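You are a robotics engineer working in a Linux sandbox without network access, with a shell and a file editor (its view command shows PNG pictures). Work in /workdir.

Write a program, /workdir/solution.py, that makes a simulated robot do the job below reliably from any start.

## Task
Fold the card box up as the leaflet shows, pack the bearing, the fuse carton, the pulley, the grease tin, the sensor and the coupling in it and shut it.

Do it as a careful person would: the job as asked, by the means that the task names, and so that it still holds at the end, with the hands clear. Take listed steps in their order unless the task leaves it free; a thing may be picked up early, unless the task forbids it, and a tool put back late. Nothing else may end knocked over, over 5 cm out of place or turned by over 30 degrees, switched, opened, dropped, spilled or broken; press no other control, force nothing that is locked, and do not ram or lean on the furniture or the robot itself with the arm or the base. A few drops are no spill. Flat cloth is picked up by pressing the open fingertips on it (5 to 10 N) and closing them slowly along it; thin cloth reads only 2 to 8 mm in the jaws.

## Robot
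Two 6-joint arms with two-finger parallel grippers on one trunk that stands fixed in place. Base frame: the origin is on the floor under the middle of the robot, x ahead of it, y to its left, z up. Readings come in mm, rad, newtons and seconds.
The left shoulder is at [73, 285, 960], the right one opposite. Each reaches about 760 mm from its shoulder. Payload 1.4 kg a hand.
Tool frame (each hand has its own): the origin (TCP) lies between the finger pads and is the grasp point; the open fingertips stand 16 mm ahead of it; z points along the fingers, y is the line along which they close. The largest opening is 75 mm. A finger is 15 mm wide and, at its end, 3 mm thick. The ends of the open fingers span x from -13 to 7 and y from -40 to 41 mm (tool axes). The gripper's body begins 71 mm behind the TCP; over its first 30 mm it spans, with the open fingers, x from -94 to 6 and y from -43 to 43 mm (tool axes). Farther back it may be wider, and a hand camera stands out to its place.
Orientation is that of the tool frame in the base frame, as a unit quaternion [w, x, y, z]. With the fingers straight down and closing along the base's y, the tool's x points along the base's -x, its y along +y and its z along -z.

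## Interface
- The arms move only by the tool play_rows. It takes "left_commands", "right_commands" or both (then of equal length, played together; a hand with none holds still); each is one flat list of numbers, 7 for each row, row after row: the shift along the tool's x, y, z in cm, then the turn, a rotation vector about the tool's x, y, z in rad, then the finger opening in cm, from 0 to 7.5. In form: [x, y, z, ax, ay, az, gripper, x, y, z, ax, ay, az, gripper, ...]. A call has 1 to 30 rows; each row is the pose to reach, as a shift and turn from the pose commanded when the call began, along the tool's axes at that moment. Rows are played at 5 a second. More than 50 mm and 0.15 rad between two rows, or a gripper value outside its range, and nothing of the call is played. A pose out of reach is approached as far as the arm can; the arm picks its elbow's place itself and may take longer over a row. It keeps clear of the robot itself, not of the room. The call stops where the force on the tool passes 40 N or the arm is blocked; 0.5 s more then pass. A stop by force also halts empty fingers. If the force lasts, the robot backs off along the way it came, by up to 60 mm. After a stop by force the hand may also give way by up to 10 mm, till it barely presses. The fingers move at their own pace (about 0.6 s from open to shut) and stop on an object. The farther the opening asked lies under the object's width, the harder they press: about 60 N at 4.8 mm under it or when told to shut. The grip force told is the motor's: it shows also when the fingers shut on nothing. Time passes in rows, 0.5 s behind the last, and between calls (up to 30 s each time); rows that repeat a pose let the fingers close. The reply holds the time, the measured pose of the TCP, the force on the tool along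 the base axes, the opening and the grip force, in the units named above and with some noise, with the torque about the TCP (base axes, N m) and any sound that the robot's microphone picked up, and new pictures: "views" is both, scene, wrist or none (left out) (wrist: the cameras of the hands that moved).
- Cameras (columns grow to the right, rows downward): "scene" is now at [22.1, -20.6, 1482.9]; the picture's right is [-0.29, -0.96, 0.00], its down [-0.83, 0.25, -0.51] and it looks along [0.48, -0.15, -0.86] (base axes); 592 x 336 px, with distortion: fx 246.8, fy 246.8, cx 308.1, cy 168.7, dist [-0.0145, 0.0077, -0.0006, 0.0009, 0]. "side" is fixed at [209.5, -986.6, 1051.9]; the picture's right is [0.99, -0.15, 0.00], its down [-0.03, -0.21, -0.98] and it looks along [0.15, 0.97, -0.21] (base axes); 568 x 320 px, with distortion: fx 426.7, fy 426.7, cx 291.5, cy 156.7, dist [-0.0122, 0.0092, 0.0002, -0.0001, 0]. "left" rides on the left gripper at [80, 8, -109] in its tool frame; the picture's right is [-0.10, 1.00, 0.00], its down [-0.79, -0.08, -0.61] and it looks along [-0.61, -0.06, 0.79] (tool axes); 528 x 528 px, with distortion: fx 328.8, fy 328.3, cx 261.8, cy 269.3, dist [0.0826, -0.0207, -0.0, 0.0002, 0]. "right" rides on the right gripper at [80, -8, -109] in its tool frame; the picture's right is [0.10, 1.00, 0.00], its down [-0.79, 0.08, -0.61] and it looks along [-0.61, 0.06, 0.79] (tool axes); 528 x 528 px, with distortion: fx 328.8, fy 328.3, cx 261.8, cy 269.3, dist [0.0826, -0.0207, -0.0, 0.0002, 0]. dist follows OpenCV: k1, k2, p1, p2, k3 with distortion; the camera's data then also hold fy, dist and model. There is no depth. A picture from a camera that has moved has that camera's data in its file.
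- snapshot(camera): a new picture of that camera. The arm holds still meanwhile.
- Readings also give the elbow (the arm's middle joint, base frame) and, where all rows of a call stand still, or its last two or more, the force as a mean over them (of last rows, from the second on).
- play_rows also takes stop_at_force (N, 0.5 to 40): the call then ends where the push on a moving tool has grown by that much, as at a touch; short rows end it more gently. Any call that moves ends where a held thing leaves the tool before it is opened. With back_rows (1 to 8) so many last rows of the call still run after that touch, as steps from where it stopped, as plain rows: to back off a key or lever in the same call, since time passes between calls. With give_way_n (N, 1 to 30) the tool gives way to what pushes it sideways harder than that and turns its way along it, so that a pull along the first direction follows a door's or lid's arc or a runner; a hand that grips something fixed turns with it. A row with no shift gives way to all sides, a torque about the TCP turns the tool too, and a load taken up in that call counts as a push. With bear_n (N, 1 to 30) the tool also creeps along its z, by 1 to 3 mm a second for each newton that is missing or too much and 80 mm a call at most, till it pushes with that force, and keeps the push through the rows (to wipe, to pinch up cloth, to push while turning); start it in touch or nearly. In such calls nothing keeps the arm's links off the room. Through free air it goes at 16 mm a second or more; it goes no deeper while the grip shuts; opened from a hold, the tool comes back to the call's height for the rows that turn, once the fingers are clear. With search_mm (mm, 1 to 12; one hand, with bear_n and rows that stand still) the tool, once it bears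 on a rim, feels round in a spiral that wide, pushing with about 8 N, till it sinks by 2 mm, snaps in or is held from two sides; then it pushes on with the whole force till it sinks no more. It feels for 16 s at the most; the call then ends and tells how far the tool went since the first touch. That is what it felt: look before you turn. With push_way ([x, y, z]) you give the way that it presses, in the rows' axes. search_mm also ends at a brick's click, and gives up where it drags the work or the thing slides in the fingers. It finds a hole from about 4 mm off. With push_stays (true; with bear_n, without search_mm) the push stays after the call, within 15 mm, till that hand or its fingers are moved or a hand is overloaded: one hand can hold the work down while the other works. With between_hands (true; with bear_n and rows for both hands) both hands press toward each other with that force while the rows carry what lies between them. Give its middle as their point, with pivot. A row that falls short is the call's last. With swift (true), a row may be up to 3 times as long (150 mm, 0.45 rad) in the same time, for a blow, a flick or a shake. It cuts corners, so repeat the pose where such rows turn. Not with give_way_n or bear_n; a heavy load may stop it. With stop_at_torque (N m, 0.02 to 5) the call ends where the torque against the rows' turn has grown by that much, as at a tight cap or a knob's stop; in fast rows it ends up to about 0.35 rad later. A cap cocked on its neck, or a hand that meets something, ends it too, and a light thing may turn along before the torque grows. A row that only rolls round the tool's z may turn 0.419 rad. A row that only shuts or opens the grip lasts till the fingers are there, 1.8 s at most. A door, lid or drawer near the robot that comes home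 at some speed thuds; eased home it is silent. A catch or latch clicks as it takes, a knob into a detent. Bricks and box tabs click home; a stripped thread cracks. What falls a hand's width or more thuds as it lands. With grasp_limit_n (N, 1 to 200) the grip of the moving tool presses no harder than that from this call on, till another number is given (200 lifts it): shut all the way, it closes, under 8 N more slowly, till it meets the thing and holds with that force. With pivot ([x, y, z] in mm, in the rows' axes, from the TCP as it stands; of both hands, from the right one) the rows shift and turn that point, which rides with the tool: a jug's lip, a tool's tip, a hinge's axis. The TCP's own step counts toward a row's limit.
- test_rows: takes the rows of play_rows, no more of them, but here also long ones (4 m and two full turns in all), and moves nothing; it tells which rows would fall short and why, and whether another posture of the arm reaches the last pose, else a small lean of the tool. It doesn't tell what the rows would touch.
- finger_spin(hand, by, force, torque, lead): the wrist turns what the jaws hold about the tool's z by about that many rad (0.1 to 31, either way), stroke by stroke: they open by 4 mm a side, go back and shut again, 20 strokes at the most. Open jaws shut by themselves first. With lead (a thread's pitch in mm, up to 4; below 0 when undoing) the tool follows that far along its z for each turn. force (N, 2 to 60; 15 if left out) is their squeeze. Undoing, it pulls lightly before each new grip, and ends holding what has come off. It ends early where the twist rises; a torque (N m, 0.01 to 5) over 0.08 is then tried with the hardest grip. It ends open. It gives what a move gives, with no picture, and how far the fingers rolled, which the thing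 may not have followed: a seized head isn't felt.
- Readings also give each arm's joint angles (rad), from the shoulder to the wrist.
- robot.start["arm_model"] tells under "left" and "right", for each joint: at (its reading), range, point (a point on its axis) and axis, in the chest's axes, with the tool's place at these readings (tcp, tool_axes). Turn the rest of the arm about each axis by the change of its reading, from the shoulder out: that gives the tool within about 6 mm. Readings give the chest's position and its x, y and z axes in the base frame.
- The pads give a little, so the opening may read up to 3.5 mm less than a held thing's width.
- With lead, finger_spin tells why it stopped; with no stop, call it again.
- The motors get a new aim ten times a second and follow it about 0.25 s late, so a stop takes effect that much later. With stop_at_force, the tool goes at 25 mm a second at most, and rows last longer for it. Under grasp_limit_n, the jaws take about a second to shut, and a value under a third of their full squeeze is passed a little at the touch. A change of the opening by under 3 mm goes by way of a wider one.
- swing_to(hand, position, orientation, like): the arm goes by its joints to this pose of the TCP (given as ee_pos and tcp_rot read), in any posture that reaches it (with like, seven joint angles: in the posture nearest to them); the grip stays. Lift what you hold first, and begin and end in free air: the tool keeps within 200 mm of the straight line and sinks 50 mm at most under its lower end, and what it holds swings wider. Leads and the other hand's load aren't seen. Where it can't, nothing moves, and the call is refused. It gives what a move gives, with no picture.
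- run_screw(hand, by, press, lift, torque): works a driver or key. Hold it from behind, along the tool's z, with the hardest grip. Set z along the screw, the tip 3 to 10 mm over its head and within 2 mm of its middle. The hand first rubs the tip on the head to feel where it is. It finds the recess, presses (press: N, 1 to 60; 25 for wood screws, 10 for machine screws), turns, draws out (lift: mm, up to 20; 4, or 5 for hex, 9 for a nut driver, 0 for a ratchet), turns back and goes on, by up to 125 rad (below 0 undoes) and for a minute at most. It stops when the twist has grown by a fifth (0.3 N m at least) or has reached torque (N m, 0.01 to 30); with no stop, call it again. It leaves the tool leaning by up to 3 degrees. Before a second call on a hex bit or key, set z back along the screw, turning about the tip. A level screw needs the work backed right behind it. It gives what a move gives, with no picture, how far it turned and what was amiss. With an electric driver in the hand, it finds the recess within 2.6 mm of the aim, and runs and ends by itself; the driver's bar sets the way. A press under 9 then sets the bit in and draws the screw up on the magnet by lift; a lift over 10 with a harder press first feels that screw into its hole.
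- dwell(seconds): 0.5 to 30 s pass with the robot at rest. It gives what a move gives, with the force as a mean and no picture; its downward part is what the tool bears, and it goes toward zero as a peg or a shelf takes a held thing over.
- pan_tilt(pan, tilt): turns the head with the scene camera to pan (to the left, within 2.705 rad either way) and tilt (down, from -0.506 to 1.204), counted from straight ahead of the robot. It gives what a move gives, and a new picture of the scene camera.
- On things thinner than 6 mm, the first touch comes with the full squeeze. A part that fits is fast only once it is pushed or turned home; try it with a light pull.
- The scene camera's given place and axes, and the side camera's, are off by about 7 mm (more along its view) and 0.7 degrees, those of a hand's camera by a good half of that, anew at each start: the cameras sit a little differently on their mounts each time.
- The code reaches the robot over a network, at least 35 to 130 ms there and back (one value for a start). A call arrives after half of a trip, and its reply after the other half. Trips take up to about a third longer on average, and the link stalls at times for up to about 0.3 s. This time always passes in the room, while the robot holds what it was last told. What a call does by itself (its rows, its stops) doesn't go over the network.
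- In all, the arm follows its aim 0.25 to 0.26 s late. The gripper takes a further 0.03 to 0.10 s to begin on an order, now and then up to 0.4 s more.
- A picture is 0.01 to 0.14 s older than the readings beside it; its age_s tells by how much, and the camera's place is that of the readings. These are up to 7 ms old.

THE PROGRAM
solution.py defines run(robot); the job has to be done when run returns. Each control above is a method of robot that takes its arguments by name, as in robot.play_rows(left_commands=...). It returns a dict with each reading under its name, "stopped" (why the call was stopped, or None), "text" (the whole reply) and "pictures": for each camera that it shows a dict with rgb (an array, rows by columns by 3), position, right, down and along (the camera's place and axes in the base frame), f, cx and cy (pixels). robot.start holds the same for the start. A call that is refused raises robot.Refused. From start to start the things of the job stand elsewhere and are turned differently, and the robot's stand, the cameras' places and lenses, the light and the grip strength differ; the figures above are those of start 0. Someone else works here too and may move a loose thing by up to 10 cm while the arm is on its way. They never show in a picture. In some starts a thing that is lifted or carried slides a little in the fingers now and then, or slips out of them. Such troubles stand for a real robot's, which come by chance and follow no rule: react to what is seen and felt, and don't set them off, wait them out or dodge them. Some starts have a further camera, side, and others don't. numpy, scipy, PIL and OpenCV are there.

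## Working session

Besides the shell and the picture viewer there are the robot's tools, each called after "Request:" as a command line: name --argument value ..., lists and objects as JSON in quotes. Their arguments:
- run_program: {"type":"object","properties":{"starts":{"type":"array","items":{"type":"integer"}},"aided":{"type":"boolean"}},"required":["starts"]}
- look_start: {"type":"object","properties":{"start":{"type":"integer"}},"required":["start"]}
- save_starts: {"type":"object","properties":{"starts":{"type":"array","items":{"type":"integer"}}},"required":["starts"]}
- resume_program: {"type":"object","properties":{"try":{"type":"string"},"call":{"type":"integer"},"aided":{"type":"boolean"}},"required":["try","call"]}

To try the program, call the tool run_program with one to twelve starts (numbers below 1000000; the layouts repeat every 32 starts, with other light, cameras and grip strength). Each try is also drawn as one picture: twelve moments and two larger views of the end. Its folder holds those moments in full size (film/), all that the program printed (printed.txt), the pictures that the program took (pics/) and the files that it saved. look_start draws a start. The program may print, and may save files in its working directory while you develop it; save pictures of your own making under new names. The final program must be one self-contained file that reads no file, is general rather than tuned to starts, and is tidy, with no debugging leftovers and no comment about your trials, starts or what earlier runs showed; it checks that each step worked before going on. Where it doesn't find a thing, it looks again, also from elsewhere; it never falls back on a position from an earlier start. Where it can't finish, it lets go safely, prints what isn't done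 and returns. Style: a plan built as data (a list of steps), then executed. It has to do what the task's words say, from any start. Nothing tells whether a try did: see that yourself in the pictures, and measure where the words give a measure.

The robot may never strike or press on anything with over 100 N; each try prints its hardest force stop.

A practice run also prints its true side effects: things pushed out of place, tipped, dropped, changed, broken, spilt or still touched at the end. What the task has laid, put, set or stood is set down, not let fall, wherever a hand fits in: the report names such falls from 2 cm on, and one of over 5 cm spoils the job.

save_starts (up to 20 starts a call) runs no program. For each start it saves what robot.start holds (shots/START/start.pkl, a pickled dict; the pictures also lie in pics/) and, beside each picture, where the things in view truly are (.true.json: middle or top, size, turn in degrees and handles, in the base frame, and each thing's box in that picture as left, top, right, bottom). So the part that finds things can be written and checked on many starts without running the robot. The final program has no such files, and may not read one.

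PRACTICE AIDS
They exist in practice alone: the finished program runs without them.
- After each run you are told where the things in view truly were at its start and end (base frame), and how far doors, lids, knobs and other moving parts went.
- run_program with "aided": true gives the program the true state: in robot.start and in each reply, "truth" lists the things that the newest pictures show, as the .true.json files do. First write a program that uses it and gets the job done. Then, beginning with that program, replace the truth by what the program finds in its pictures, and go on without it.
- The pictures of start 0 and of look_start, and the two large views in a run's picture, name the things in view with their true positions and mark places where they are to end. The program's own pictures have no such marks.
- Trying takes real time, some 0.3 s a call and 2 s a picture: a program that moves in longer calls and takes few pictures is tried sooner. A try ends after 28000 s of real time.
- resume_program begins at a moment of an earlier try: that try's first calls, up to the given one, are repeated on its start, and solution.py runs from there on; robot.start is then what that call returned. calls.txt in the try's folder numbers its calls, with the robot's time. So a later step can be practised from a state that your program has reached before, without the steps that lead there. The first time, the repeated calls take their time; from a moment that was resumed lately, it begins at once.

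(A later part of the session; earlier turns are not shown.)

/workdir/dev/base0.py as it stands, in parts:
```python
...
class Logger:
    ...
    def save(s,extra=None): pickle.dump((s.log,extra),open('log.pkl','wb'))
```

View /workdir/runs/080_start129/film.png

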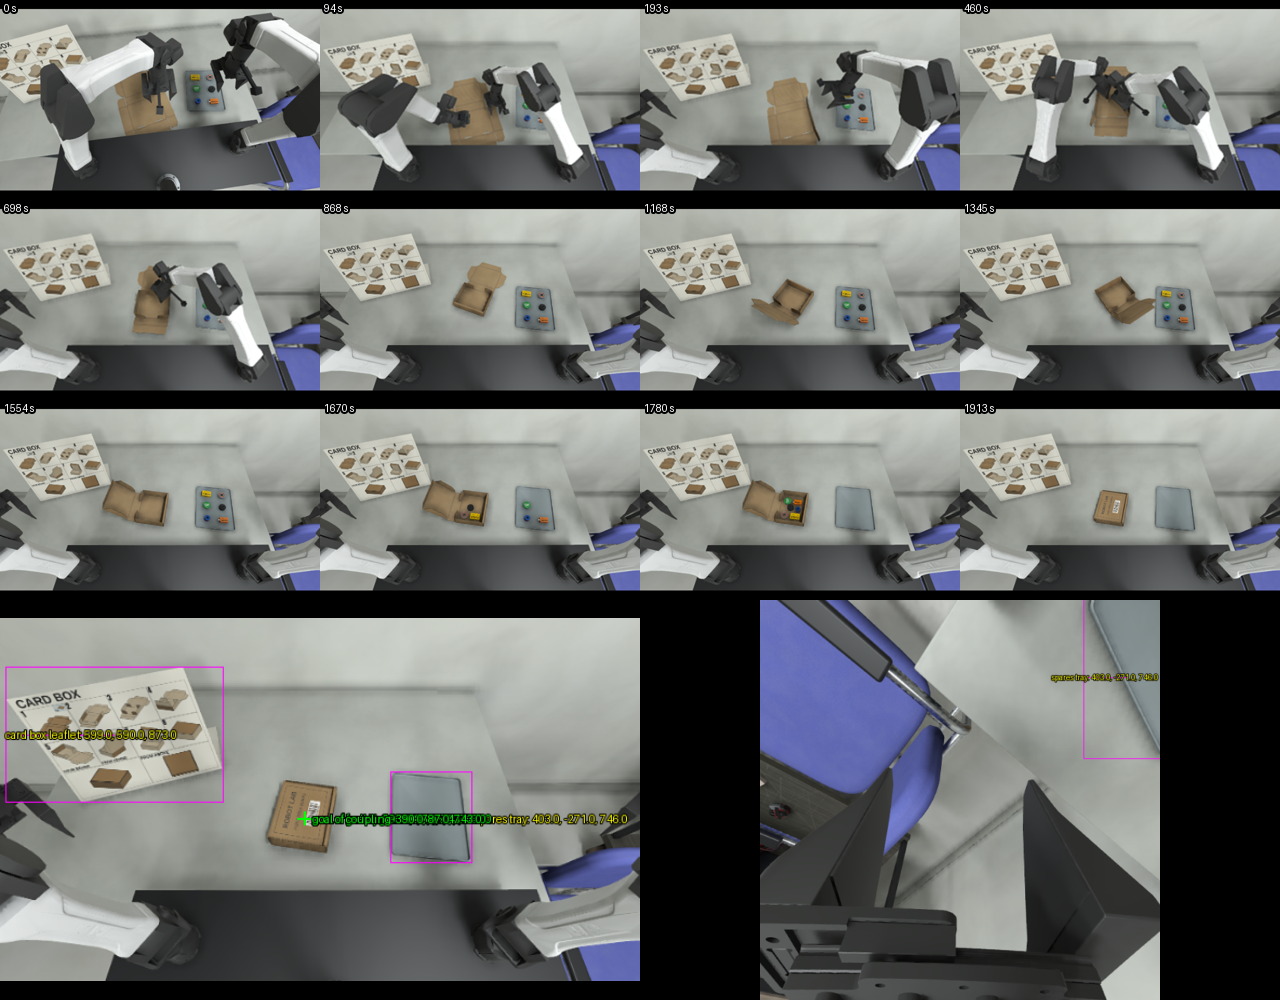

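Request:
run_program --starts '[132,134,136,137,139,141,142,145,147,149,151,154]'

```text
start 132: the program ran to its end; ended at 2675 s after 1111 calls; force stops 3, the hardest at 40 N; side effects: none; picture: runs/081_start132/film.png
truly, at the start (base frame, mm): card box middle [292.0, 209.0, 741.0], turned -93.0 degrees; bearing middle [444.0, -45.0, 752.0], turned -86.0 degrees; card box inside top [293.0, 209.0, 743.0], turned -93.0 degrees; fuse carton middle [442.0, -135.0, 753.0], turned -95.0 degrees; pulley middle [524.0, -46.0, 754.0], turned -91.0 degrees; grease tin middle [522.0, -136.0, 753.0], turned -79.0 degrees; sensor middle [604.0, -51.0, 753.0], turned -88.0 degrees; coupling middle [602.0, -137.0, 755.0], turned -91.0 degrees; card box back wall middle [393.0, 203.0, 741.0], turned to -0.0 degrees (shut 90.0, open 0.0); card box right back ear middle [386.0, 88.0, 741.0], turned to 0.0 degrees (shut 90.0, open 0.0); card box right side middle [285.0, 93.0, 741.0], turned to 0.0 degrees (shut 90.0, open 0.0); card box lid middle [489.0, 198.0, 741.0], turned to -0.0 degrees (shut 90.0, open 0.0); card box right lid wing middle [486.0, 92.0, 741.0], turned to 0.0 degrees (shut 90.0, open 0.0); card box left back ear middle [399.0, 319.0, 741.0], turned to 0.0 degrees (shut 90.0, open 0.0); card box left side middle [298.0, 325.0, 741.0], turned to 0.0 degrees (shut 90.0, open 0.0); card box front wall middle [190.0, 215.0, 741.0], turned to -0.0 degrees (shut 90.0, open 0.0)
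truly, at the end (base frame, mm): card box middle [442.0, 143.0, 741.0], turned 14.0 degrees; bearing middle [390.0, 169.0, 751.0], turned 19.0 degrees; card box inside top [442.0, 145.0, 743.0], turned 14.0 degrees; fuse carton middle [401.0, 109.0, 752.0], turned -75.0 degrees; pulley middle [440.0, 153.0, 753.0], turned -38.0 degrees; grease tin middle [479.0, 190.0, 752.0], turned 150.0 degrees; sensor middle [488.0, 133.0, 752.0], turned 94.0 degrees; coupling middle [449.0, 108.0, 754.0], turned -111.0 degrees; card box left back ear middle [362.0, 199.0, 766.0], turned to 89.4 degrees (shut 90.0, open 0.0); card box back wall middle [423.0, 218.0, 766.0], turned to 87.6 degrees (shut 90.0, open 0.0)
truly, parts that move: card box back wall turns from 90 (shut) to 0 (open) degrees: -0 at the start, -1.1 to 87.6 on the way, 87.6 at the end; card box right back ear turns from 90 (shut) to 0 (open) degrees: 0 at the start, -27.9 to 141.4 on the way, 89.5 at the end; card box right side turns from 90 (shut) to 0 (open) degrees: 0 at the start, 0 to 146.6 on the way, 91.5 at the end; card box lid turns from 90 (shut) to 0 (open) degrees: -0 at the start, -3.4 to 95.1 on the way, 95 at the end; card box right lid wing turns from 90 (shut) to 0 (open) degrees: 0 at the start, 0 to 159.7 on the way, 94 at the end; card box left back ear turns from 90 (shut) to 0 (open) degrees: 0 at the start, -28.5 to 141.7 on the way, 89.4 at the end; card box left side turns from 90 (shut) to 0 (open) degrees: 0 at the start, 0 to 146.9 on the way, 89.7 at the end; card box front wall turns from 90 (shut) to 0 (open) degrees: -0 at the start, -0 to 90.6 on the way, 89.5 at the end
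lift the right side: the box had to be slid to a better place
lift the right side: the box had to be slid to a better place
fold the back right ear in: the box had to be slid to a better place
fold the front right ear in: the box had to be slid to a better place
fold the front left ear in: the box had to be slid to a better place
roll the front wall over the ears: the box had to be slid to a better place
roll the front wall over the ears: stopped in row 2 (left hand): the force on the tool passed its limit at 40 N (the readings are from after the stop); the commanded pose is now the measured one
roll the front wall over the ears: the right hand cannot reach
roll the front wall over the ears: the box had to be slid to a better place
roll the front wall over the ears: the right hand cannot reach
roll the front wall over the ears: the box had to be slid to a better place
roll the front wall over the ears: the box had to be slid to a better place
roll the front wall over the ears: the box had to be slid to a better place
roll the front wall over the ears: the box had to be slid to a better place
roll the front wall over the ears: stopped in row 3 (right hand): the arm was blocked; the commanded pose is now the measured one
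roll the front wall over the ears: stopped in row 2 (left hand): the force on the tool passed its limit at 40 N (the readings are from after the stop); the commanded pose is now the measured one
crease the wall top anew: the box had to be slid to a better place
raise the back wall: the box had to be slid to a better place
bend the right wing: the box had to be slid to a better place
bend the tuck: the box had to be slid to a better place
The box is folded, packed and shut.

start 134: the program ran to its end; ended at 1778 s after 723 calls; force stops 0; side effects: none; picture: runs/081_start134/film.png
truly, at the start (base frame, mm): card box middle [456.0, 82.0, 741.0], turned -58.0 degrees; bearing middle [458.0, -177.0, 752.0], turned -125.0 degrees; card box inside top [457.0, 83.0, 743.0], turned -58.0 degrees; fuse carton middle [400.0, -246.0, 753.0], turned -134.0 degrees; pulley middle [519.0, -229.0, 754.0], turned -130.0 degrees; grease tin middle [461.0, -297.0, 753.0], turned -118.0 degrees; sensor middle [578.0, -284.0, 753.0], turned -127.0 degrees; coupling middle [522.0, -349.0, 755.0], turned -130.0 degrees; card box inner wall middle [323.0, 0.0, 741.0], turned to 0.0 degrees (shut 90.0, open 0.0); card box wall top middle [346.0, 14.0, 741.0], turned to -0.0 degrees (shut 90.0, open 0.0); card box front wall middle [370.0, 29.0, 741.0], turned to -0.0 degrees (shut 90.0, open 0.0); card box left front ear middle [308.0, 127.0, 741.0], turned to -0.0 degrees (shut 90.0, open 0.0); card box right front ear middle [429.0, -71.0, 741.0], turned to -0.0 degrees (shut 90.0, open 0.0); card box left side middle [395.0, 181.0, 741.0], turned to 0.0 degrees (shut 90.0, open 0.0); spares tray middle [490.0, -263.0, 746.0], turned -130.0 degrees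; card box right side middle [517.0, -17.0, 741.0], turned to 0.0 degrees (shut 90.0, open 0.0)
truly, at the end (base frame, mm): card box middle [376.0, 87.0, 741.0], turned -10.0 degrees; bearing middle [337.0, 137.0, 751.0], turned -110.0 degrees; card box inside top [376.0, 88.0, 743.0], turned -10.0 degrees; fuse carton middle [324.0, 74.0, 752.0], turned -101.0 degrees; pulley middle [375.0, 97.0, 753.0], turned -97.0 degrees; grease tin middle [423.0, 117.0, 752.0], turned -4.0 degrees; sensor middle [416.0, 56.0, 752.0], turned -100.0 degrees; coupling middle [369.0, 55.0, 754.0], turned -101.0 degrees; card box left back ear middle [326.0, 171.0, 766.0], turned to 89.4 degrees (shut 90.0, open 0.0)
truly, parts that move: card box inner wall turns from 90 (shut) to 0 (open) degrees: 0 at the start, 0 to 111.2 on the way, 95.9 at the end; card box wall top turns from 90 (shut) to 0 (open) degrees: -0 at the start, -0 to 98.1 on the way, 83.2 at the end; card box front wall turns from 90 (shut) to 0 (open) degrees: -0 at the start, -0 to 90.6 on the way, 89.5 at the end; card box left front ear turns from 90 (shut) to 0 (open) degrees: -0 at the start, -28.2 to 139.5 on the way, 89.6 at the end; card box right front ear turns from 90 (shut) to 0 (open) degrees: -0 at the start, -21.1 to 138.5 on the way, 89.6 at the end; card box left side turns from 90 (shut) to 0 (open) degrees: 0 at the start, 0 to 146.8 on the way, 90.1 at the end; card box right side turns from 90 (shut) to 0 (open) degrees: 0 at the start, 0 to 143.7 on the way, 91.5 at the end; card box left lid wing turns from 90 (shut) to 0 (open) degrees: 0 at the start, 0 to 158.8 on the way, 93.3 at the end
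lift the left side: the box had to be slid to a better place
fold the back right ear in: the box had to be slid to a better place
fold the front left ear in: the box had to be slid to a better place
roll the front wall over the ears: the box had to be slid to a better place
bend the right wing: the box had to be slid to a better place
bend the tuck: the box had to be slid to a better place
pack the bearing: the box had to be slid to a better place
The box is folded, packed and shut.

start 136: the program ran to its end; ended at 1864 s after 761 calls; force stops 0; side effects: none; picture: runs/081_start136/film.png
truly, at the start (base frame, mm): card box middle [371.0, 305.0, 741.0], turned -108.0 degrees; bearing middle [525.0, -62.0, 752.0], turned -144.0 degrees; card box inside top [373.0, 304.0, 743.0], turned -108.0 degrees; fuse carton middle [447.0, -109.0, 753.0], turned -153.0 degrees; pulley middle [566.0, -131.0, 754.0], turned -149.0 degrees; grease tin middle [488.0, -177.0, 753.0], turned -137.0 degrees; sensor middle [603.0, -202.0, 753.0], turned -146.0 degrees; coupling middle [529.0, -246.0, 755.0], turned -149.0 degrees; card box right side middle [335.0, 195.0, 741.0], turned to 0.0 degrees (shut 90.0, open 0.0); card box right back ear middle [431.0, 163.0, 741.0], turned to 0.0 degrees (shut 90.0, open 0.0); card box right front ear middle [238.0, 227.0, 741.0], turned to -0.0 degrees (shut 90.0, open 0.0); card box right lid wing middle [528.0, 142.0, 741.0], turned to 0.0 degrees (shut 90.0, open 0.0); card box back wall middle [468.0, 273.0, 741.0], turned to -0.0 degrees (shut 90.0, open 0.0); card box front wall middle [275.0, 337.0, 741.0], turned to -0.0 degrees (shut 90.0, open 0.0); card box wall top middle [249.0, 346.0, 741.0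], turned to -0.0 degrees (shut 90.0, open 0.0); card box inner wall middle [223.0, 354.0, 741.0], turned to -0.0 degrees (shut 90.0, open 0.0)
truly, at the end (base frame, mm): card box middle [378.0, 91.0, 741.0], turned -7.0 degrees; bearing middle [337.0, 142.0, 751.0], turned 56.0 degrees; card box inside top [378.0, 93.0, 743.0], turned -7.0 degrees; fuse carton middle [327.0, 78.0, 752.0], turned -98.0 degrees; pulley middle [379.0, 110.0, 753.0], turned -83.0 degrees; grease tin middle [424.0, 125.0, 752.0], turned -36.0 degrees; sensor middle [418.0, 55.0, 757.0], turned 82.0 degrees; coupling middle [373.0, 60.0, 754.0], turned 112.0 degrees; card box left back ear middle [324.0, 172.0, 766.0], turned to 89.4 degrees (shut 90.0, open 0.0)
truly, parts that move: card box right side turns from 90 (shut) to 0 (open) degrees: 0 at the start, 0 to 146.5 on the way, 91.5 at the end; card box right back ear turns from 90 (shut) to 0 (open) degrees: 0 at the start, -27.9 to 146.6 on the way, 89.5 at the end; card box right front ear turns from 90 (shut) to 0 (open) degrees: -0 at the start, -27.9 to 140.6 on the way, 89.6 at the end; card box right lid wing turns from 90 (shut) to 0 (open) degrees: 0 at the start, 0 to 158.3 on the way, 93.2 at the end; card box back wall turns from 90 (shut) to 0 (open) degrees: -0 at the start, -1.2 to 87.6 on the way, 87.6 at the end; card box front wall turns from 90 (shut) to 0 (open) degrees: -0 at the start, -0 to 90.7 on the way, 89.4 at the end; card box wall top turns from 90 (shut) to 0 (open) degrees: -0 at the start, -0 to 98.2 on the way, 91.1 at the end; card box inner wall turns from 90 (shut) to 0 (open) degrees: -0 at the start, -0 to 111 on the way, 88.1 at the end
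lift the right side: the box had to be slid to a better place
fold the front right ear in: the box had to be slid to a better place
raise the front wall: the box had to be slid to a better place
raise the back wall: the box had to be slid to a better place
bend the right wing: the box had to be slid to a better place
bend the left wing: the box had to be slid to a better place
bend the tuck: the box had to be slid to a better place
pack the bearing: the box had to be slid to a better place
pack the sensor: stopped in row 14 (right hand): the held thing left the tool; the commanded pose is now the measured one
The box is folded, packed and shut.

start 137: the program ran to its end; ended at 1760 s after 705 calls; force stops 0; side effects: none; picture: runs/081_start137/film.png
truly, at the start (base frame, mm): card box middle [392.0, 70.0, 741.0], turned -114.0 degrees; bearing middle [413.0, -244.0, 752.0], turned -148.0 degrees; card box inside top [394.0, 69.0, 743.0], turned -114.0 degrees; fuse carton middle [333.0, -284.0, 753.0], turned -157.0 degrees; pulley middle [449.0, -315.0, 754.0], turned -153.0 degrees; grease tin middle [369.0, -356.0, 753.0], turned -141.0 degrees; sensor middle [482.0, -388.0, 753.0], turned -150.0 degrees; coupling middle [405.0, -427.0, 755.0], turned -153.0 degrees; card box right front ear middle [251.0, 5.0, 741.0], turned to -0.0 degrees (shut 90.0, open 0.0); card box right side middle [345.0, -36.0, 741.0], turned to 0.0 degrees (shut 90.0, open 0.0); card box front wall middle [299.0, 111.0, 741.0], turned to -0.0 degrees (shut 90.0, open 0.0); card box wall top middle [274.0, 122.0, 741.0], turned to -0.0 degrees (shut 90.0, open 0.0); card box inner wall middle [249.0, 133.0, 741.0], turned to 0.0 degrees (shut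 90.0, open 0.0); card box right back ear middle [437.0, -77.0, 741.0], turned to 0.0 degrees (shut 90.0, open 0.0); card box back wall middle [485.0, 29.0, 741.0], turned to -0.0 degrees (shut 90.0, open 0.0); card box left front ear middle [345.0, 217.0, 741.0], turned to -0.0 degrees (shut 90.0, open 0.0)
truly, at the end (base frame, mm): card box middle [391.0, 60.0, 741.0], turned -12.0 degrees; bearing middle [353.0, 116.0, 751.0], turned 70.0 degrees; card box inside top [392.0, 62.0, 743.0], turned -12.0 degrees; fuse carton middle [339.0, 47.0, 752.0], turned -102.0 degrees; pulley middle [386.0, 81.0, 753.0], turned 99.0 degrees; grease tin middle [438.0, 91.0, 752.0], turned -127.0 degrees; sensor middle [429.0, 28.0, 752.0], turned -102.0 degrees; coupling middle [378.0, 32.0, 754.0], turned 150.0 degrees; card box leaflet middle [525.0, 529.0, 873.0], turned -87.0 degrees; spares tray middle [409.0, -335.0, 746.0], turned -153.0 degrees
truly, parts that move: card box right front ear turns from 90 (shut) to 0 (open) degrees: -0 at the start, -24.3 to 143.4 on the way, 89.6 at the end; card box right side turns from 90 (shut) to 0 (open) degrees: 0 at the start, 0 to 144.9 on the way, 91.5 at the end; card box front wall turns from 90 (shut) to 0 (open) degrees: -0 at the start, -0 to 90.6 on the way, 89.4 at the end; card box wall top turns from 90 (shut) to 0 (open) degrees: -0 at the start, -0.1 to 98.2 on the way, 86 at the end; card box inner wall turns from 90 (shut) to 0 (open) degrees: 0 at the start, 0 to 107.3 on the way, 93.1 at the end; card box right back ear turns from 90 (shut) to 0 (open) degrees: 0 at the start, -24.2 to 151.2 on the way, 89.5 at the end; card box back wall turns from 90 (shut) to 0 (open) degrees: -0 at the start, -1.4 to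 87.6 on the way, 87.6 at the end; card box left front ear turns from 90 (shut) to 0 (open) degrees: -0 at the start, -23.8 to 143.5 on the way, 89.6 at the end
fold the front right ear in: the box had to be slid to a better place
fold the front left ear in: the box had to be slid to a better place
crease the front wall: the box had to be slid to a better place
bend the right wing: the box had to be slid to a better place
bend the left wing: the box had to be slid to a better place
bend the tuck: the box had to be slid to a better place
pack the bearing: the box had to be slid to a better place
The box is folded, packed and shut.

start 139: the program ran to its end; ended at 1678 s after 677 calls; force stops 0; side effects: none; picture: runs/081_start139/film.png
truly, at the start (base frame, mm): card box middle [377.0, 146.0, 741.0], turned -114.0 degrees; bearing middle [361.0, -116.0, 752.0], turned -101.0 degrees; card box inside top [379.0, 145.0, 743.0], turned -114.0 degrees; fuse carton middle [336.0, -202.0, 753.0], turned -110.0 degrees; pulley middle [438.0, -138.0, 754.0], turned -106.0 degrees; grease tin middle [413.0, -224.0, 753.0], turned -94.0 degrees; sensor middle [514.0, -164.0, 753.0], turned -103.0 degrees; coupling middle [490.0, -247.0, 755.0], turned -106.0 degrees; card box right front ear middle [236.0, 82.0, 741.0], turned to -0.0 degrees (shut 90.0, open 0.0); card box right side middle [330.0, 40.0, 741.0], turned to 0.0 degrees (shut 90.0, open 0.0); spares tray middle [425.0, -181.0, 746.0], turned -106.0 degrees; card box front wall middle [285.0, 187.0, 741.0], turned to -0.0 degrees (shut 90.0, open 0.0); card box right back ear middle [422.0, -1.0, 741.0], turned to 0.0 degrees (shut 90.0, open 0.0); card box wall top middle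 [259.0, 199.0, 741.0], turned to -0.0 degrees (shut 90.0, open 0.0); card box inner wall middle [234.0, 210.0, 741.0], turned to 0.0 degrees (shut 90.0, open 0.0); card box back wall middle [470.0, 105.0, 741.0], turned to -0.0 degrees (shut 90.0, open 0.0)
truly, at the end (base frame, mm): card box middle [373.0, 83.0, 741.0], turned -10.0 degrees; bearing middle [337.0, 126.0, 751.0], turned 129.0 degrees; card box inside top [373.0, 84.0, 743.0], turned -10.0 degrees; fuse carton middle [321.0, 66.0, 752.0], turned -98.0 degrees; pulley middle [370.0, 102.0, 753.0], turned 105.0 degrees; grease tin middle [423.0, 114.0, 752.0], turned -99.0 degrees; sensor middle [411.0, 48.0, 752.0], turned -100.0 degrees; coupling middle [370.0, 49.0, 754.0], turned -52.0 degrees; card box left back ear middle [323.0, 166.0, 766.0], turned to 89.4 degrees (shut 90.0, open 0.0)
truly, parts that move: card box right front ear turns from 90 (shut) to 0 (open) degrees: -0 at the start, -35.6 to 141.1 on the way, 89.6 at the end; card box right side turns from 90 (shut) to 0 (open) degrees: 0 at the start, 0 to 148.5 on the way, 91.5 at the end; card box front wall turns from 90 (shut) to 0 (open) degrees: -0 at the start, -0 to 90.7 on the way, 89.5 at the end; card box right back ear turns from 90 (shut) to 0 (open) degrees: 0 at the start, -35.6 to 149.5 on the way, 89.5 at the end; card box wall top turns from 90 (shut) to 0 (open) degrees: -0 at the start, -0 to 98.6 on the way, 81 at the end; card box inner wall turns from 90 (shut) to 0 (open) degrees: 0 at the start, 0 to 111.6 on the way, 98 at the end; card box back wall turns from 90 (shut) to 0 (open) degrees: -0 at the start, -1.5 to 87.6 on the way, 87.6 at the end; card box right lid wing turns from 90 (shut) to 0 (open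) degrees: 0 at the start, 0 to 159.8 on the way, 94.1 at the end
lift the right side: the box had to be slid to a better place
fold the front right ear in: the box had to be slid to a better place
fold the front left ear in: the box had to be slid to a better place
roll the front wall over the ears: the box had to be slid to a better place
bend the right wing: the box had to be slid to a better place
bend the tuck: the box had to be slid to a better place
pack the bearing: the box had to be slid to a better place
The box is folded, packed and shut.

start 141: the program ran to its end; ended at 1695 s after 695 calls; force stops 0; side effects: none; picture: runs/081_start141/film.png
truly, at the start (base frame, mm): card box middle [387.0, 190.0, 741.0], turned -108.0 degrees; bearing middle [569.0, -269.0, 752.0], turned 99.0 degrees; card box inside top [388.0, 189.0, 743.0], turned -108.0 degrees; fuse carton middle [562.0, -179.0, 753.0], turned 90.0 degrees; pulley middle [489.0, -275.0, 754.0], turned 94.0 degrees; grease tin middle [482.0, -186.0, 753.0], turned 106.0 degrees; sensor middle [409.0, -277.0, 753.0], turned 97.0 degrees; coupling middle [403.0, -192.0, 755.0], turned 94.0 degrees; card box right front ear middle [253.0, 112.0, 741.0], turned to -0.0 degrees (shut 90.0, open 0.0); card box right side middle [350.0, 80.0, 741.0], turned to 0.0 degrees (shut 90.0, open 0.0); card box right back ear middle [445.0, 48.0, 741.0], turned to 0.0 degrees (shut 90.0, open 0.0); card box front wall middle [290.0, 222.0, 741.0], turned to -0.0 degrees (shut 90.0, open 0.0); card box wall top middle [264.0, 231.0, 741.0], turned to -0.0 degrees (shut 90.0, open 0.0); card box inner wall middle [238.0, 239.0, 741.0], turned to -0.0 degrees (shut 90.0,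 open 0.0); card box back wall middle [483.0, 158.0, 741.0], turned to -0.0 degrees (shut 90.0, open 0.0); card box right lid wing middle [543.0, 26.0, 741.0], turned to 0.0 degrees (shut 90.0, open 0.0)
truly, at the end (base frame, mm): card box middle [371.0, 97.0, 741.0], turned -32.0 degrees; bearing middle [354.0, 155.0, 751.0], turned -75.0 degrees; card box inside top [372.0, 98.0, 743.0], turned -32.0 degrees; fuse carton middle [317.0, 99.0, 752.0], turned 57.0 degrees; pulley middle [375.0, 112.0, 753.0], turned 123.0 degrees; grease tin middle [422.0, 106.0, 752.0], turned 120.0 degrees; sensor middle [392.0, 52.0, 752.0], turned -123.0 degrees; coupling middle [353.0, 71.0, 754.0], turned 148.0 degrees; card box left back ear middle [356.0, 193.0, 766.0], turned to 89.4 degrees (shut 90.0, open 0.0)
truly, parts that move: card box right front ear turns from 90 (shut) to 0 (open) degrees: -0 at the start, -59.6 to 145.9 on the way, 89.6 at the end; card box right side turns from 90 (shut) to 0 (open) degrees: 0 at the start, 0 to 155.2 on the way, 91.5 at the end; card box right back ear turns from 90 (shut) to 0 (open) degrees: 0 at the start, -59.6 to 148.6 on the way, 89.5 at the end; card box front wall turns from 90 (shut) to 0 (open) degrees: -0 at the start, -0 to 90.6 on the way, 89.5 at the end; card box wall top turns from 90 (shut) to 0 (open) degrees: -0 at the start, -0 to 100 on the way, 82 at the end; card box inner wall turns from 90 (shut) to 0 (open) degrees: -0 at the start, -0 to 110.3 on the way, 97.1 at the end; card box back wall turns from 90 (shut) to 0 (open) degrees: -0 at the start, -1.4 to 87.6 on the way, 87.6 at the end; card box right lid wing turns from 90 (shut) to 0 (open) degrees: 0 at the start, 0 to 161.4 on the way, 95.4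 at the end
lift the right side: the box had to be slid to a better place
fold the front right ear in: the box had to be slid to a better place
roll the front wall over the ears: the box had to be slid to a better place
bend the right wing: the box had to be slid to a better place
bend the left wing: the box had to be slid to a better place
bend the tuck: the box had to be slid to a better place
pack the bearing: the box had to be slid to a better place
The box is folded, packed and shut.

start 142: the program ran to its end; ended at 2390 s after 986 calls; force stops 0; side effects: none; picture: runs/081_start142/film.png
truly, at the start (base frame, mm): card box middle [403.0, 52.0, 741.0], turned -73.0 degrees; bearing middle [664.0, -321.0, 752.0], turned 60.0 degrees; card box inside top [405.0, 53.0, 743.0], turned -73.0 degrees; fuse carton middle [715.0, -247.0, 753.0], turned 51.0 degrees; pulley middle [598.0, -275.0, 754.0], turned 55.0 degrees; grease tin middle [649.0, -201.0, 753.0], turned 67.0 degrees; sensor middle [534.0, -226.0, 753.0], turned 58.0 degrees; coupling middle [583.0, -156.0, 755.0], turned 55.0 degrees; card box wall top middle [280.0, 14.0, 741.0], turned to -0.0 degrees (shut 90.0, open 0.0); card box inner wall middle [254.0, 6.0, 741.0], turned to -0.0 degrees (shut 90.0, open 0.0); card box front wall middle [307.0, 22.0, 741.0], turned to -0.0 degrees (shut 90.0, open 0.0); card box left front ear middle [271.0, 133.0, 741.0], turned to -0.0 degrees (shut 90.0, open 0.0); card box right front ear middle [340.0, -89.0, 741.0], turned to -0.0 degrees (shut 90.0, open 0.0); card box left side middle [369.0, 163.0, 741.0], turned to 0.0 degrees (shut 90.0, open 0.0); card box right side middle [438.0, -59.0, 741.0], turned to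 0.0 degrees (shut 90.0, open 0.0); card box back wall middle [500.0, 83.0, 741.0], turned to -0.0 degrees (shut 90.0, open 0.0)
truly, at the end (base frame, mm): card box middle [376.0, 69.0, 741.0], turned -35.0 degrees; bearing middle [358.0, 121.0, 751.0], turned 116.0 degrees; card box inside top [377.0, 71.0, 743.0], turned -35.0 degrees; fuse carton middle [320.0, 76.0, 752.0], turned 55.0 degrees; pulley middle [381.0, 84.0, 753.0], turned 97.0 degrees; grease tin middle [431.0, 79.0, 752.0], turned 98.0 degrees; sensor middle [401.0, 29.0, 752.0], turned 55.0 degrees; coupling middle [355.0, 47.0, 754.0], turned -169.0 degrees
truly, parts that move: card box wall top turns from 90 (shut) to 0 (open) degrees: -0 at the start, -0 to 111.8 on the way, 88.1 at the end; card box inner wall turns from 90 (shut) to 0 (open) degrees: -0 at the start, -0 to 110.4 on the way, 91.1 at the end; card box front wall turns from 90 (shut) to 0 (open) degrees: -0 at the start, -0 to 90.6 on the way, 89.4 at the end; card box left front ear turns from 90 (shut) to 0 (open) degrees: -0 at the start, -30.3 to 142.2 on the way, 89.6 at the end; card box right front ear turns from 90 (shut) to 0 (open) degrees: -0 at the start, -19.6 to 134.9 on the way, 89.6 at the end; card box left side turns from 90 (shut) to 0 (open) degrees: 0 at the start, 0 to 147.3 on the way, 89.7 at the end; card box right side turns from 90 (shut) to 0 (open) degrees: 0 at the start, 0 to 143.3 on the way, 89.7 at the end; card box back wall turns from 90 (shut) to 0 (open) degrees: -0 at the start, -1.3 to 87.6 on the way, 87.6 at the end
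fold the back right ear in: the box had to be slid to a better place
fold the front right ear in: the box had to be slid to a better place
fold the back left ear in: the box had to be slid to a better place
roll the front wall over the ears: the box had to be slid to a better place
raise the back wall: the box had to be slid to a better place
raise the back wall: the box had to be slid to a better place
raise the back wall: the box had to be slid to a better place
raise the back wall: the box had to be slid to a better place
bend the right wing: the box had to be slid to a better place
bend the tuck: the box had to be slid to a better place
pack the bearing: the box had to be slid to a better place
The box is folded, packed and shut.

start 145: the program ran to its end; ended at 2276 s after 955 calls; force stops 1, the hardest at 40 N; side effects: none; picture: runs/081_start145/film.png
truly, at the start (base frame, mm): card box middle [461.0, 240.0, 741.0], turned -78.0 degrees; bearing middle [683.0, -47.0, 752.0], turned 119.0 degrees; card box inside top [463.0, 241.0, 743.0], turned -78.0 degrees; fuse carton middle [647.0, 36.0, 753.0], turned 110.0 degrees; pulley middle [610.0, -79.0, 754.0], turned 114.0 degrees; grease tin middle [574.0, 3.0, 753.0], turned 126.0 degrees; sensor middle [535.0, -108.0, 753.0], turned 117.0 degrees; coupling middle [501.0, -29.0, 755.0], turned 114.0 degrees; card box inner wall middle [308.0, 209.0, 741.0], turned to 0.0 degrees (shut 90.0, open 0.0); card box wall top middle [335.0, 214.0, 741.0], turned to -0.0 degrees (shut 90.0, open 0.0); card box front wall middle [362.0, 220.0, 741.0], turned to -0.0 degrees (shut 90.0, open 0.0); card box right front ear middle [385.0, 106.0, 741.0], turned to -0.0 degrees (shut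 90.0, open 0.0); card box left front ear middle [337.0, 333.0, 741.0], turned to -0.0 degrees (shut 90.0, open 0.0); card box right side middle [485.0, 127.0, 741.0], turned to 0.0 degrees (shut 90.0, open 0.0); card box left side middle [438.0, 354.0, 741.0], turned to 0.0 degrees (shut 90.0, open 0.0); card box back wall middle [561.0, 261.0, 741.0], turned to -0.0 degrees (shut 90.0, open 0.0)
truly, at the end (base frame, mm): card box middle [389.0, 146.0, 741.0], turned -36.0 degrees; bearing middle [375.0, 208.0, 751.0], turned -178.0 degrees; card box inside top [390.0, 147.0, 743.0], turned -36.0 degrees; fuse carton middle [333.0, 162.0, 752.0], turned 55.0 degrees; pulley middle [395.0, 164.0, 753.0], turned 153.0 degrees; grease tin middle [445.0, 156.0, 752.0], turned 149.0 degrees; sensor middle [410.0, 105.0, 752.0], turned -126.0 degrees; coupling middle [374.0, 121.0, 754.0], turned 148.0 degrees; card box left back ear middle [380.0, 243.0, 766.0], turned to 89.4 degrees (shut 90.0, open 0.0); card box left side middle [315.0, 200.0, 766.0], turned to 89.7 degrees (shut 90.0, open 0.0); card box left lid wing middle [322.0, 200.0, 768.0], turned to 93.7 degrees (shut 90.0, open 0.0)
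truly, parts that move: card box inner wall turns from 90 (shut) to 0 (open) degrees: 0 at the start, 0 to 110.7 on the way, 88.1 at the end; card box wall top turns from 90 (shut) to 0 (open) degrees: -0 at the start, -0 to 97.7 on the way, 91.1 at the end; card box front wall turns from 90 (shut) to 0 (open) degrees: -0 at the start, -0 to 90.6 on the way, 89.4 at the end; card box right front ear turns from 90 (shut) to 0 (open) degrees: -0 at the start, -26.2 to 141 on the way, 89.6 at the end; card box left front ear turns from 90 (shut) to 0 (open) degrees: -0 at the start, -26.7 to 140.9 on the way, 89.6 at the end; card box right side turns from 90 (shut) to 0 (open) degrees: 0 at the start, 0 to 145.6 on the way, 91.4 at the end; card box left side turns from 90 (shut) to 0 (open) degrees: 0 at the start, 0 to 145.8 on the way, 89.7 at the end; card box back wall turns from 90 (shut) to 0 (open) degrees: -0 at the start, -1.4 to 87.6 on the way, 87.6 at the end
lift the right side: the box had to be slid to a better place
fold the back right ear in: the box had to be slid to a better place
fold the back right ear in: the box had to be slid to a better place
fold the front right ear in: the box had to be slid to a better place
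crease the front wall: the box had to be slid to a better place
roll the front wall over the ears: stopped in row 2 (right hand): the force on the tool passed its limit at 40 N (the readings are from after the stop); the commanded pose is now the measured one
crease the wall top anew: the flap was missed
crease the wall top anew: the flap was missed
raise the back wall: the box had to be slid to a better place
bend the right wing: the box had to be slid to a better place
bend the left wing: the box had to be slid to a better place
bend the tuck: the box had to be slid to a better place
pack the bearing: the box had to be slid to a better place
put the tray back: the box had to be slid to a better place
Not done: crease the wall top anew

start 147: the program ran to its end; ended at 2055 s after 807 calls; force stops 0; side effects: none; picture: runs/081_start147/film.png
truly, at the start (base frame, mm): card box middle [334.0, 281.0, 741.0], turned -94.0 degrees; bearing middle [505.0, -122.0, 752.0], turned 118.0 degrees; card box inside top [336.0, 281.0, 743.0], turned -94.0 degrees; fuse carton middle [469.0, -39.0, 753.0], turned 109.0 degrees; pulley middle [431.0, -153.0, 754.0], turned 113.0 degrees; grease tin middle [396.0, -71.0, 753.0], turned 125.0 degrees; sensor middle [356.0, -181.0, 753.0], turned 116.0 degrees; coupling middle [322.0, -102.0, 755.0], turned 113.0 degrees; card box right side middle [325.0, 165.0, 741.0], turned to 0.0 degrees (shut 90.0, open 0.0); card box right back ear middle [426.0, 157.0, 741.0], turned to 0.0 degrees (shut 90.0, open 0.0); card box right front ear middle [223.0, 173.0, 741.0], turned to -0.0 degrees (shut 90.0, open 0.0); card box back wall middle [435.0, 273.0, 741.0], turned to -0.0 degrees (shut 90.0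, open 0.0); card box right lid wing middle [526.0, 160.0, 741.0], turned to 0.0 degrees (shut 90.0, open 0.0); card box front wall middle [233.0, 289.0, 741.0], turned to -0.0 degrees (shut 90.0, open 0.0); card box wall top middle [205.0, 291.0, 741.0], turned to -0.0 degrees (shut 90.0, open 0.0); card box lid middle [531.0, 265.0, 741.0], turned to 0.0 degrees (shut 90.0, open 0.0)
truly, at the end (base frame, mm): card box middle [399.0, 152.0, 741.0], turned 22.0 degrees; bearing middle [330.0, 179.0, 751.0], turned -7.0 degrees; card box inside top [398.0, 154.0, 743.0], turned 22.0 degrees; fuse carton middle [363.0, 108.0, 752.0], turned 112.0 degrees; pulley middle [380.0, 164.0, 753.0], turned 14.0 degrees; grease tin middle [423.0, 200.0, 752.0], turned 141.0 degrees; sensor middle [447.0, 149.0, 752.0], turned -69.0 degrees; coupling middle [408.0, 115.0, 754.0], turned 156.0 degrees; card box left back ear middle [312.0, 197.0, 766.0], turned to 89.5 degrees (shut 90.0, open 0.0); card box back wall middle [370.0, 225.0, 766.0], turned to 87.6 degrees (shut 90.0, open 0.0); card box right back ear middle [431.0, 244.0, 765.0], turned to 89.5 degrees (shut 90.0, open 0.0)
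truly, parts that move: card box right side turns from 90 (shut) to 0 (open) degrees: 0 at the start, 0 to 144.2 on the way, 91.4 at the end; card box right back ear turns from 90 (shut) to 0 (open) degrees: 0 at the start, -22.3 to 148 on the way, 89.5 at the end; card box right front ear turns from 90 (shut) to 0 (open) degrees: -0 at the start, -22.4 to 140.3 on the way, 89.6 at the end; card box back wall turns from 90 (shut) to 0 (open) degrees: -0 at the start, -1.2 to 87.6 on the way, 87.6 at the end; card box right lid wing turns from 90 (shut) to 0 (open) degrees: 0 at the start, 0 to 158.4 on the way, 93.4 at the end; card box front wall turns from 90 (shut) to 0 (open) degrees: -0 at the start, -0 to 90.6 on the way, 89.4 at the end; card box wall top turns from 90 (shut) to 0 (open) degrees: -0 at the start, -0 to 107.6 on the way, 86.6 at the end; card box lid turns from 90 (shut) to 0 (open) degrees: 0 at the start, -2.8 to 95 on the way, 95 at the end
lift the right side: the box had to be slid to a better place
fold the front right ear in: the box had to be slid to a better place
roll the front wall over the ears: the box had to be slid to a better place
roll the front wall over the ears: the box is not where it was
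roll the front wall over the ears: the box had to be slid to a better place
raise the back wall: the box had to be slid to a better place
bend the right wing: the box had to be slid to a better place
bend the tuck: the box had to be slid to a better place
pack the bearing: the box had to be slid to a better place
put the tray back: the box had to be slid to a better place
The box is folded, packed and shut.

start 149: the program ran to its end; ended at 1866 s after 775 calls; force stops 0; side effects: none; picture: runs/081_start149/film.png
truly, at the start (base frame, mm): card box middle [318.0, 272.0, 741.0], turned 41.0 degrees; bearing middle [444.0, -272.0, 752.0], turned 45.0 degrees; card box inside top [317.0, 273.0, 743.0], turned 41.0 degrees; fuse carton middle [512.0, -214.0, 753.0], turned 36.0 degrees; pulley middle [392.0, -211.0, 754.0], turned 40.0 degrees; grease tin middle [460.0, -153.0, 753.0], turned 52.0 degrees; sensor middle [343.0, -147.0, 753.0], turned 43.0 degrees; coupling middle [408.0, -92.0, 755.0], turned 40.0 degrees; card box left front ear middle [297.0, 119.0, 741.0], turned to -0.0 degrees (shut 90.0, open 0.0); spares tray middle [426.0, -182.0, 746.0], turned 40.0 degrees; card box left side middle [230.0, 196.0, 741.0], turned to 0.0 degrees (shut 90.0, open 0.0); card box wall top middle [403.0, 174.0, 741.0], turned to -0.0 degrees (shut 90.0, open 0.0); card box inner wall middle [421.0, 154.0, 741.0], turned to -0.0 degrees (shut 90.0, open 0.0); card box front wall middle [384.0, 195.0, 741.0], turned to -0.0 degrees (shut 90.0, open 0.0); card box left back ear middle [164.0, 272.0, 741.0], turned to 0.0 degrees (shut 90.0, open 0.0); card box right front ear middle [473.0, 270.0, 741.0], turned to -0.0 degrees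 (shut 90.0, open 0.0)
truly, at the end (base frame, mm): card box middle [411.0, 117.0, 741.0], turned 17.0 degrees; bearing middle [355.0, 142.0, 751.0], turned -49.0 degrees; card box inside top [411.0, 119.0, 743.0], turned 17.0 degrees; fuse carton middle [372.0, 88.0, 752.0], turned 107.0 degrees; pulley middle [402.0, 131.0, 753.0], turned 65.0 degrees; grease tin middle [441.0, 166.0, 752.0], turned -162.0 degrees; sensor middle [461.0, 118.0, 752.0], turned 106.0 degrees; coupling middle [425.0, 85.0, 754.0], turned -114.0 degrees; card box left back ear middle [329.0, 169.0, 766.0], turned to 89.5 degrees (shut 90.0, open 0.0); card box back wall middle [389.0, 192.0, 766.0], turned to 87.6 degrees (shut 90.0, open 0.0)
truly, parts that move: card box left front ear turns from 90 (shut) to 0 (open) degrees: -0 at the start, -23.4 to 129.9 on the way, 89.6 at the end; card box left side turns from 90 (shut) to 0 (open) degrees: 0 at the start, 0 to 144.6 on the way, 90.2 at the end; card box wall top turns from 90 (shut) to 0 (open) degrees: -0 at the start, -0 to 98.5 on the way, 78.6 at the end; card box inner wall turns from 90 (shut) to 0 (open) degrees: -0 at the start, -0 to 110.5 on the way, 100.4 at the end; card box front wall turns from 90 (shut) to 0 (open) degrees: -0 at the start, -0 to 90.6 on the way, 89.5 at the end; card box left back ear turns from 90 (shut) to 0 (open) degrees: 0 at the start, -23.4 to 149.3 on the way, 89.5 at the end; card box right front ear turns from 90 (shut) to 0 (open) degrees: -0 at the start, -26.2 to 146.8 on the way, 89.6 at the end; card box lid flap turns from 90 (shut) to 0 (open) degrees: 0 at the start, -15.1 to 115 on the way, 84.7 at the end
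lift the right side: stopped in row 8 (right hand): the arm was blocked (hand on something outside); the commanded pose is now the measured one
lift the right side: the box had to be slid to a better place
lift the left side: the box had to be slid to a better place
fold the back right ear in: the box had to be slid to a better place
crease the front wall: the box had to be slid to a better place
bend the right wing: the box had to be slid to a better place
bend the tuck: the box had to be slid to a better place
pack the bearing: the box had to be slid to a better place
put the tray back: the box had to be slid to a better place
The box is folded, packed and shut.

start 151: the program ran to its end; ended at 1660 s after 669 calls; force stops 0; side effects: none; picture: runs/081_start151/film.png
truly, at the start (base frame, mm): card box middle [336.0, -28.0, 741.0], turned -91.0 degrees; bearing middle [388.0, -423.0, 752.0], turned 11.0 degrees; card box inside top [337.0, -28.0, 743.0], turned -91.0 degrees; fuse carton middle [478.0, -414.0, 753.0], turned 2.0 degrees; pulley middle [380.0, -343.0, 754.0], turned 6.0 degrees; grease tin middle [470.0, -334.0, 753.0], turned 18.0 degrees; sensor middle [377.0, -263.0, 753.0], turned 9.0 degrees; coupling middle [462.0, -255.0, 755.0], turned 6.0 degrees; card box front wall middle [234.0, -27.0, 741.0], turned to -0.0 degrees (shut 90.0, open 0.0); card box wall top middle [206.0, -26.0, 741.0], turned to -0.0 degrees (shut 90.0, open 0.0); card box inner wall middle [179.0, -26.0, 741.0], turned to 0.0 degrees (shut 90.0, open 0.0); card box left front ear middle [235.0, 89.0, 741.0], turned to -0.0 degrees (shut 90.0, open 0.0); card box left side middle [338.0, 88.0, 741.0], turned to 0.0 degrees (shut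 90.0, open 0.0); card box right front ear middle [231.0, -143.0, 741.0], turned to -0.0 degrees (shut 90.0, open 0.0); card box right side middle [334.0, -144.0, 741.0], turned to 0.0 degrees (shut 90.0, open 0.0); card box back wall middle [437.0, -30.0, 741.0], turned to -0.0 degrees (shut 90.0, open 0.0)
truly, at the end (base frame, mm): card box middle [401.0, 9.0, 741.0], turned 11.0 degrees; bearing middle [350.0, 41.0, 751.0], turned -47.0 degrees; card box inside top [400.0, 11.0, 743.0], turned 11.0 degrees; fuse carton middle [360.0, -18.0, 752.0], turned 101.0 degrees; pulley middle [392.0, 26.0, 753.0], turned -68.0 degrees; grease tin middle [430.0, 55.0, 752.0], turned 104.0 degrees; sensor middle [448.0, 2.0, 752.0], turned 101.0 degrees; coupling middle [404.0, -22.0, 754.0], turned 110.0 degrees; card box leaflet middle [507.0, 529.0, 873.0], turned -90.0 degrees; spares tray middle [425.0, -339.0, 746.0], turned 6.0 degrees
truly, parts that move: card box front wall turns from 90 (shut) to 0 (open) degrees: -0 at the start, -0 to 90.7 on the way, 89.5 at the end; card box wall top turns from 90 (shut) to 0 (open) degrees: -0 at the start, -0 to 103.3 on the way, 81.2 at the end; card box inner wall turns from 90 (shut) to 0 (open) degrees: 0 at the start, 0 to 110.8 on the way, 97.8 at the end; card box left front ear turns from 90 (shut) to 0 (open) degrees: -0 at the start, -30.1 to 142.4 on the way, 89.6 at the end; card box left side turns from 90 (shut) to 0 (open) degrees: 0 at the start, 0 to 147.3 on the way, 89.7 at the end; card box right front ear turns from 90 (shut) to 0 (open) degrees: -0 at the start, -28.3 to 140 on the way, 89.6 at the end; card box right side turns from 90 (shut) to 0 (open) degrees: 0 at the start, 0 to 146.9 on the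 way, 91.5 at the end; card box back wall turns from 90 (shut) to 0 (open) degrees: -0 at the start, -1.4 to 87.6 on the way, 87.6 at the end
fold the front right ear in: the box had to be slid to a better place
roll the front wall over the ears: the box had to be slid to a better place
bend the right wing: the box had to be slid to a better place
bend the left wing: the box had to be slid to a better place
bend the tuck: the box had to be slid to a better place
pack the bearing: the bearing was missed
The box is folded, packed and shut.

start 154: the program ran to its end; ended at 1657 s after 665 calls; force stops 0; side effects: none; picture: runs/081_start154/film.png
truly, at the start (base frame, mm): card box middle [399.0, 119.0, 741.0], turned -96.0 degrees; bearing middle [523.0, -108.0, 752.0], turned -143.0 degrees; card box inside top [400.0, 118.0, 743.0], turned -96.0 degrees; fuse carton middle [447.0, -156.0, 753.0], turned -152.0 degrees; pulley middle [565.0, -175.0, 754.0], turned -148.0 degrees; grease tin middle [489.0, -223.0, 753.0], turned -136.0 degrees; sensor middle [605.0, -245.0, 753.0], turned -145.0 degrees; coupling middle [532.0, -291.0, 755.0], turned -148.0 degrees; card box right front ear middle [284.0, 15.0, 741.0], turned to -0.0 degrees (shut 90.0, open 0.0); card box right side middle [386.0, 3.0, 741.0], turned to 0.0 degrees (shut 90.0, open 0.0); card box front wall middle [298.0, 130.0, 741.0], turned to -0.0 degrees (shut 90.0, open 0.0); card box wall top middle [270.0, 133.0, 741.0], turned to -0.0 degrees (shut 90.0, open 0.0); card box inner wall middle [243.0, 136.0, 741.0], turned to 0.0 degrees (shut 90.0, open 0.0); card box right back ear middle [486.0, -8.0, 741.0], turned to 0.0 degrees (shut 90.0, open 0.0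); card box left front ear middle [310.0, 245.0, 741.0], turned to -0.0 degrees (shut 90.0, open 0.0); card box back wall middle [499.0, 108.0, 741.0], turned to -0.0 degrees (shut 90.0, open 0.0)
truly, at the end (base frame, mm): card box middle [390.0, 98.0, 741.0], turned -33.0 degrees; bearing middle [375.0, 153.0, 751.0], turned -125.0 degrees; card box inside top [391.0, 99.0, 743.0], turned -33.0 degrees; fuse carton middle [342.0, 105.0, 752.0], turned -122.0 degrees; pulley middle [399.0, 110.0, 753.0], turned 29.0 degrees; grease tin middle [449.0, 109.0, 752.0], turned -133.0 degrees; sensor middle [415.0, 53.0, 752.0], turned -123.0 degrees; coupling middle [374.0, 70.0, 754.0], turned 75.0 degrees; card box left back ear middle [376.0, 194.0, 766.0], turned to 89.4 degrees (shut 90.0, open 0.0)
truly, parts that move: card box right front ear turns from 90 (shut) to 0 (open) degrees: -0 at the start, -27.9 to 145.5 on the way, 89.6 at the end; card box right side turns from 90 (shut) to 0 (open) degrees: 0 at the start, 0 to 146.6 on the way, 91.5 at the end; card box front wall turns from 90 (shut) to 0 (open) degrees: -0 at the start, -0 to 90.6 on the way, 89.4 at the end; card box wall top turns from 90 (shut) to 0 (open) degrees: -0 at the start, -0 to 98.6 on the way, 87.1 at the end; card box inner wall turns from 90 (shut) to 0 (open) degrees: 0 at the start, 0 to 109.6 on the way, 92.1 at the end; card box right back ear turns from 90 (shut) to 0 (open) degrees: 0 at the start, -27.9 to 149.3 on the way, 89.5 at the end; card box left front ear turns from 90 (shut) to 0 (open) degrees: -0 at the start, -29.3 to 142.5 on the way, 89.6 at the end; card box back wall turns from 90 (shut) to 0 (open) degrees: -0 at the start, -1.3 to 87.6 on the way,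 87.6 at the end
fold the back right ear in: the box had to be slid to a better place
fold the front right ear in: the box had to be slid to a better place
raise the back wall: the box had to be slid to a better place
bend the right wing: the box had to be slid to a better place
bend the left wing: the box had to be slid to a better place
bend the tuck: the box had to be slid to a better place
pack the bearing: the box had to be slid to a better place
The box is folded, packed and shut.
```

```bash
cd /workdir; cmp solution.py runs/081_start145/solution.py && echo same; ls runs/081_start145/film; python3 - <<'EOF'
from PIL import Image, ImageDraw
import glob
runs = sorted(glob.glob('runs/080_start*') + glob.glob('runs/081_start*'))
W, H = 400, 300
sheet = Image.new('RGB', (4 * W, 4 * H))
for i, r in enumerate(runs):
    fs = sorted(glob.glob(r + '/pics/*scene*.png'))
    im = Image.open(fs[-1]).convert('RGB')
    im = im.crop((190, 90, 440, 277)).resize((W, H), Image.LANCZOS)
    ImageDraw.Draw(im).text((4, 4), r[-3:], fill=(255, 0, 0))
    sheet.paste(im, (i % 4 * W, i // 4 * H))
sheet.save('/tmp/ends.png')
EOF
grep -n "buckled\|locked" src/*.py
```

```text
same
00_0s.png
01_98s.png
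02_363s.png
03_592s.png
04_831s.png
05_1121s.png
06_1457s.png
07_1668s.png
08_1869s.png
09_2026s.png
10_2167s.png
11_2276s.png
src/d_see.py:175:        self.kin, self.random, self.locked = kin, np.random.default_rng(0), []
src/d_see.py:206:        self.forget(ANGLE, np.radians([.02 if fold in self.locked else spreads.get(fold, spread) for fold in FOLDS]))
src/d_see.py:323:        return [fold for i, fold in enumerate(FOLDS, 1) if fold not in self.locked and ((found - .45) * weight)[panel == i].sum() < -1.5]
src/f_move.py:9:LAG = 138.                                           # mm between command and tool at which the arm counts as blocked
src/h_look.py:264:        if not world.locked and all(abs(world.angles()[fold] - ROLLED[fold]) < 13 for fold in ('front', 'top', 'inner')):
src/h_look.py:266:            world.locked = list(ROLLED)
src/i_fold.py:87:        self.buckled = 0                            # signs that the front flap gives at its inner crease, not at its outer one
src/i_fold.py:477:        if self.buckled or angles['top'] + angles['inner'] > 35:
src/i_fold.py:492:        self.world.assume(front=44, top=52, inner=25 if self.buckled else 0)
src/i_fold.py:493:        self.buckled = 0
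src/i_fold.py:528:                self.buckled += 1
src/i_fold.py:545:        self.buckled = 0 if 'click' in self.cell.heard else 2
src/k_plan.py:39:        Step('crease the wall top anew', folder.curl, lambda: folder.buckled < 2 or bool(cell.world.locked), rolled, for_front, 3, needed=False, stays=False),
```

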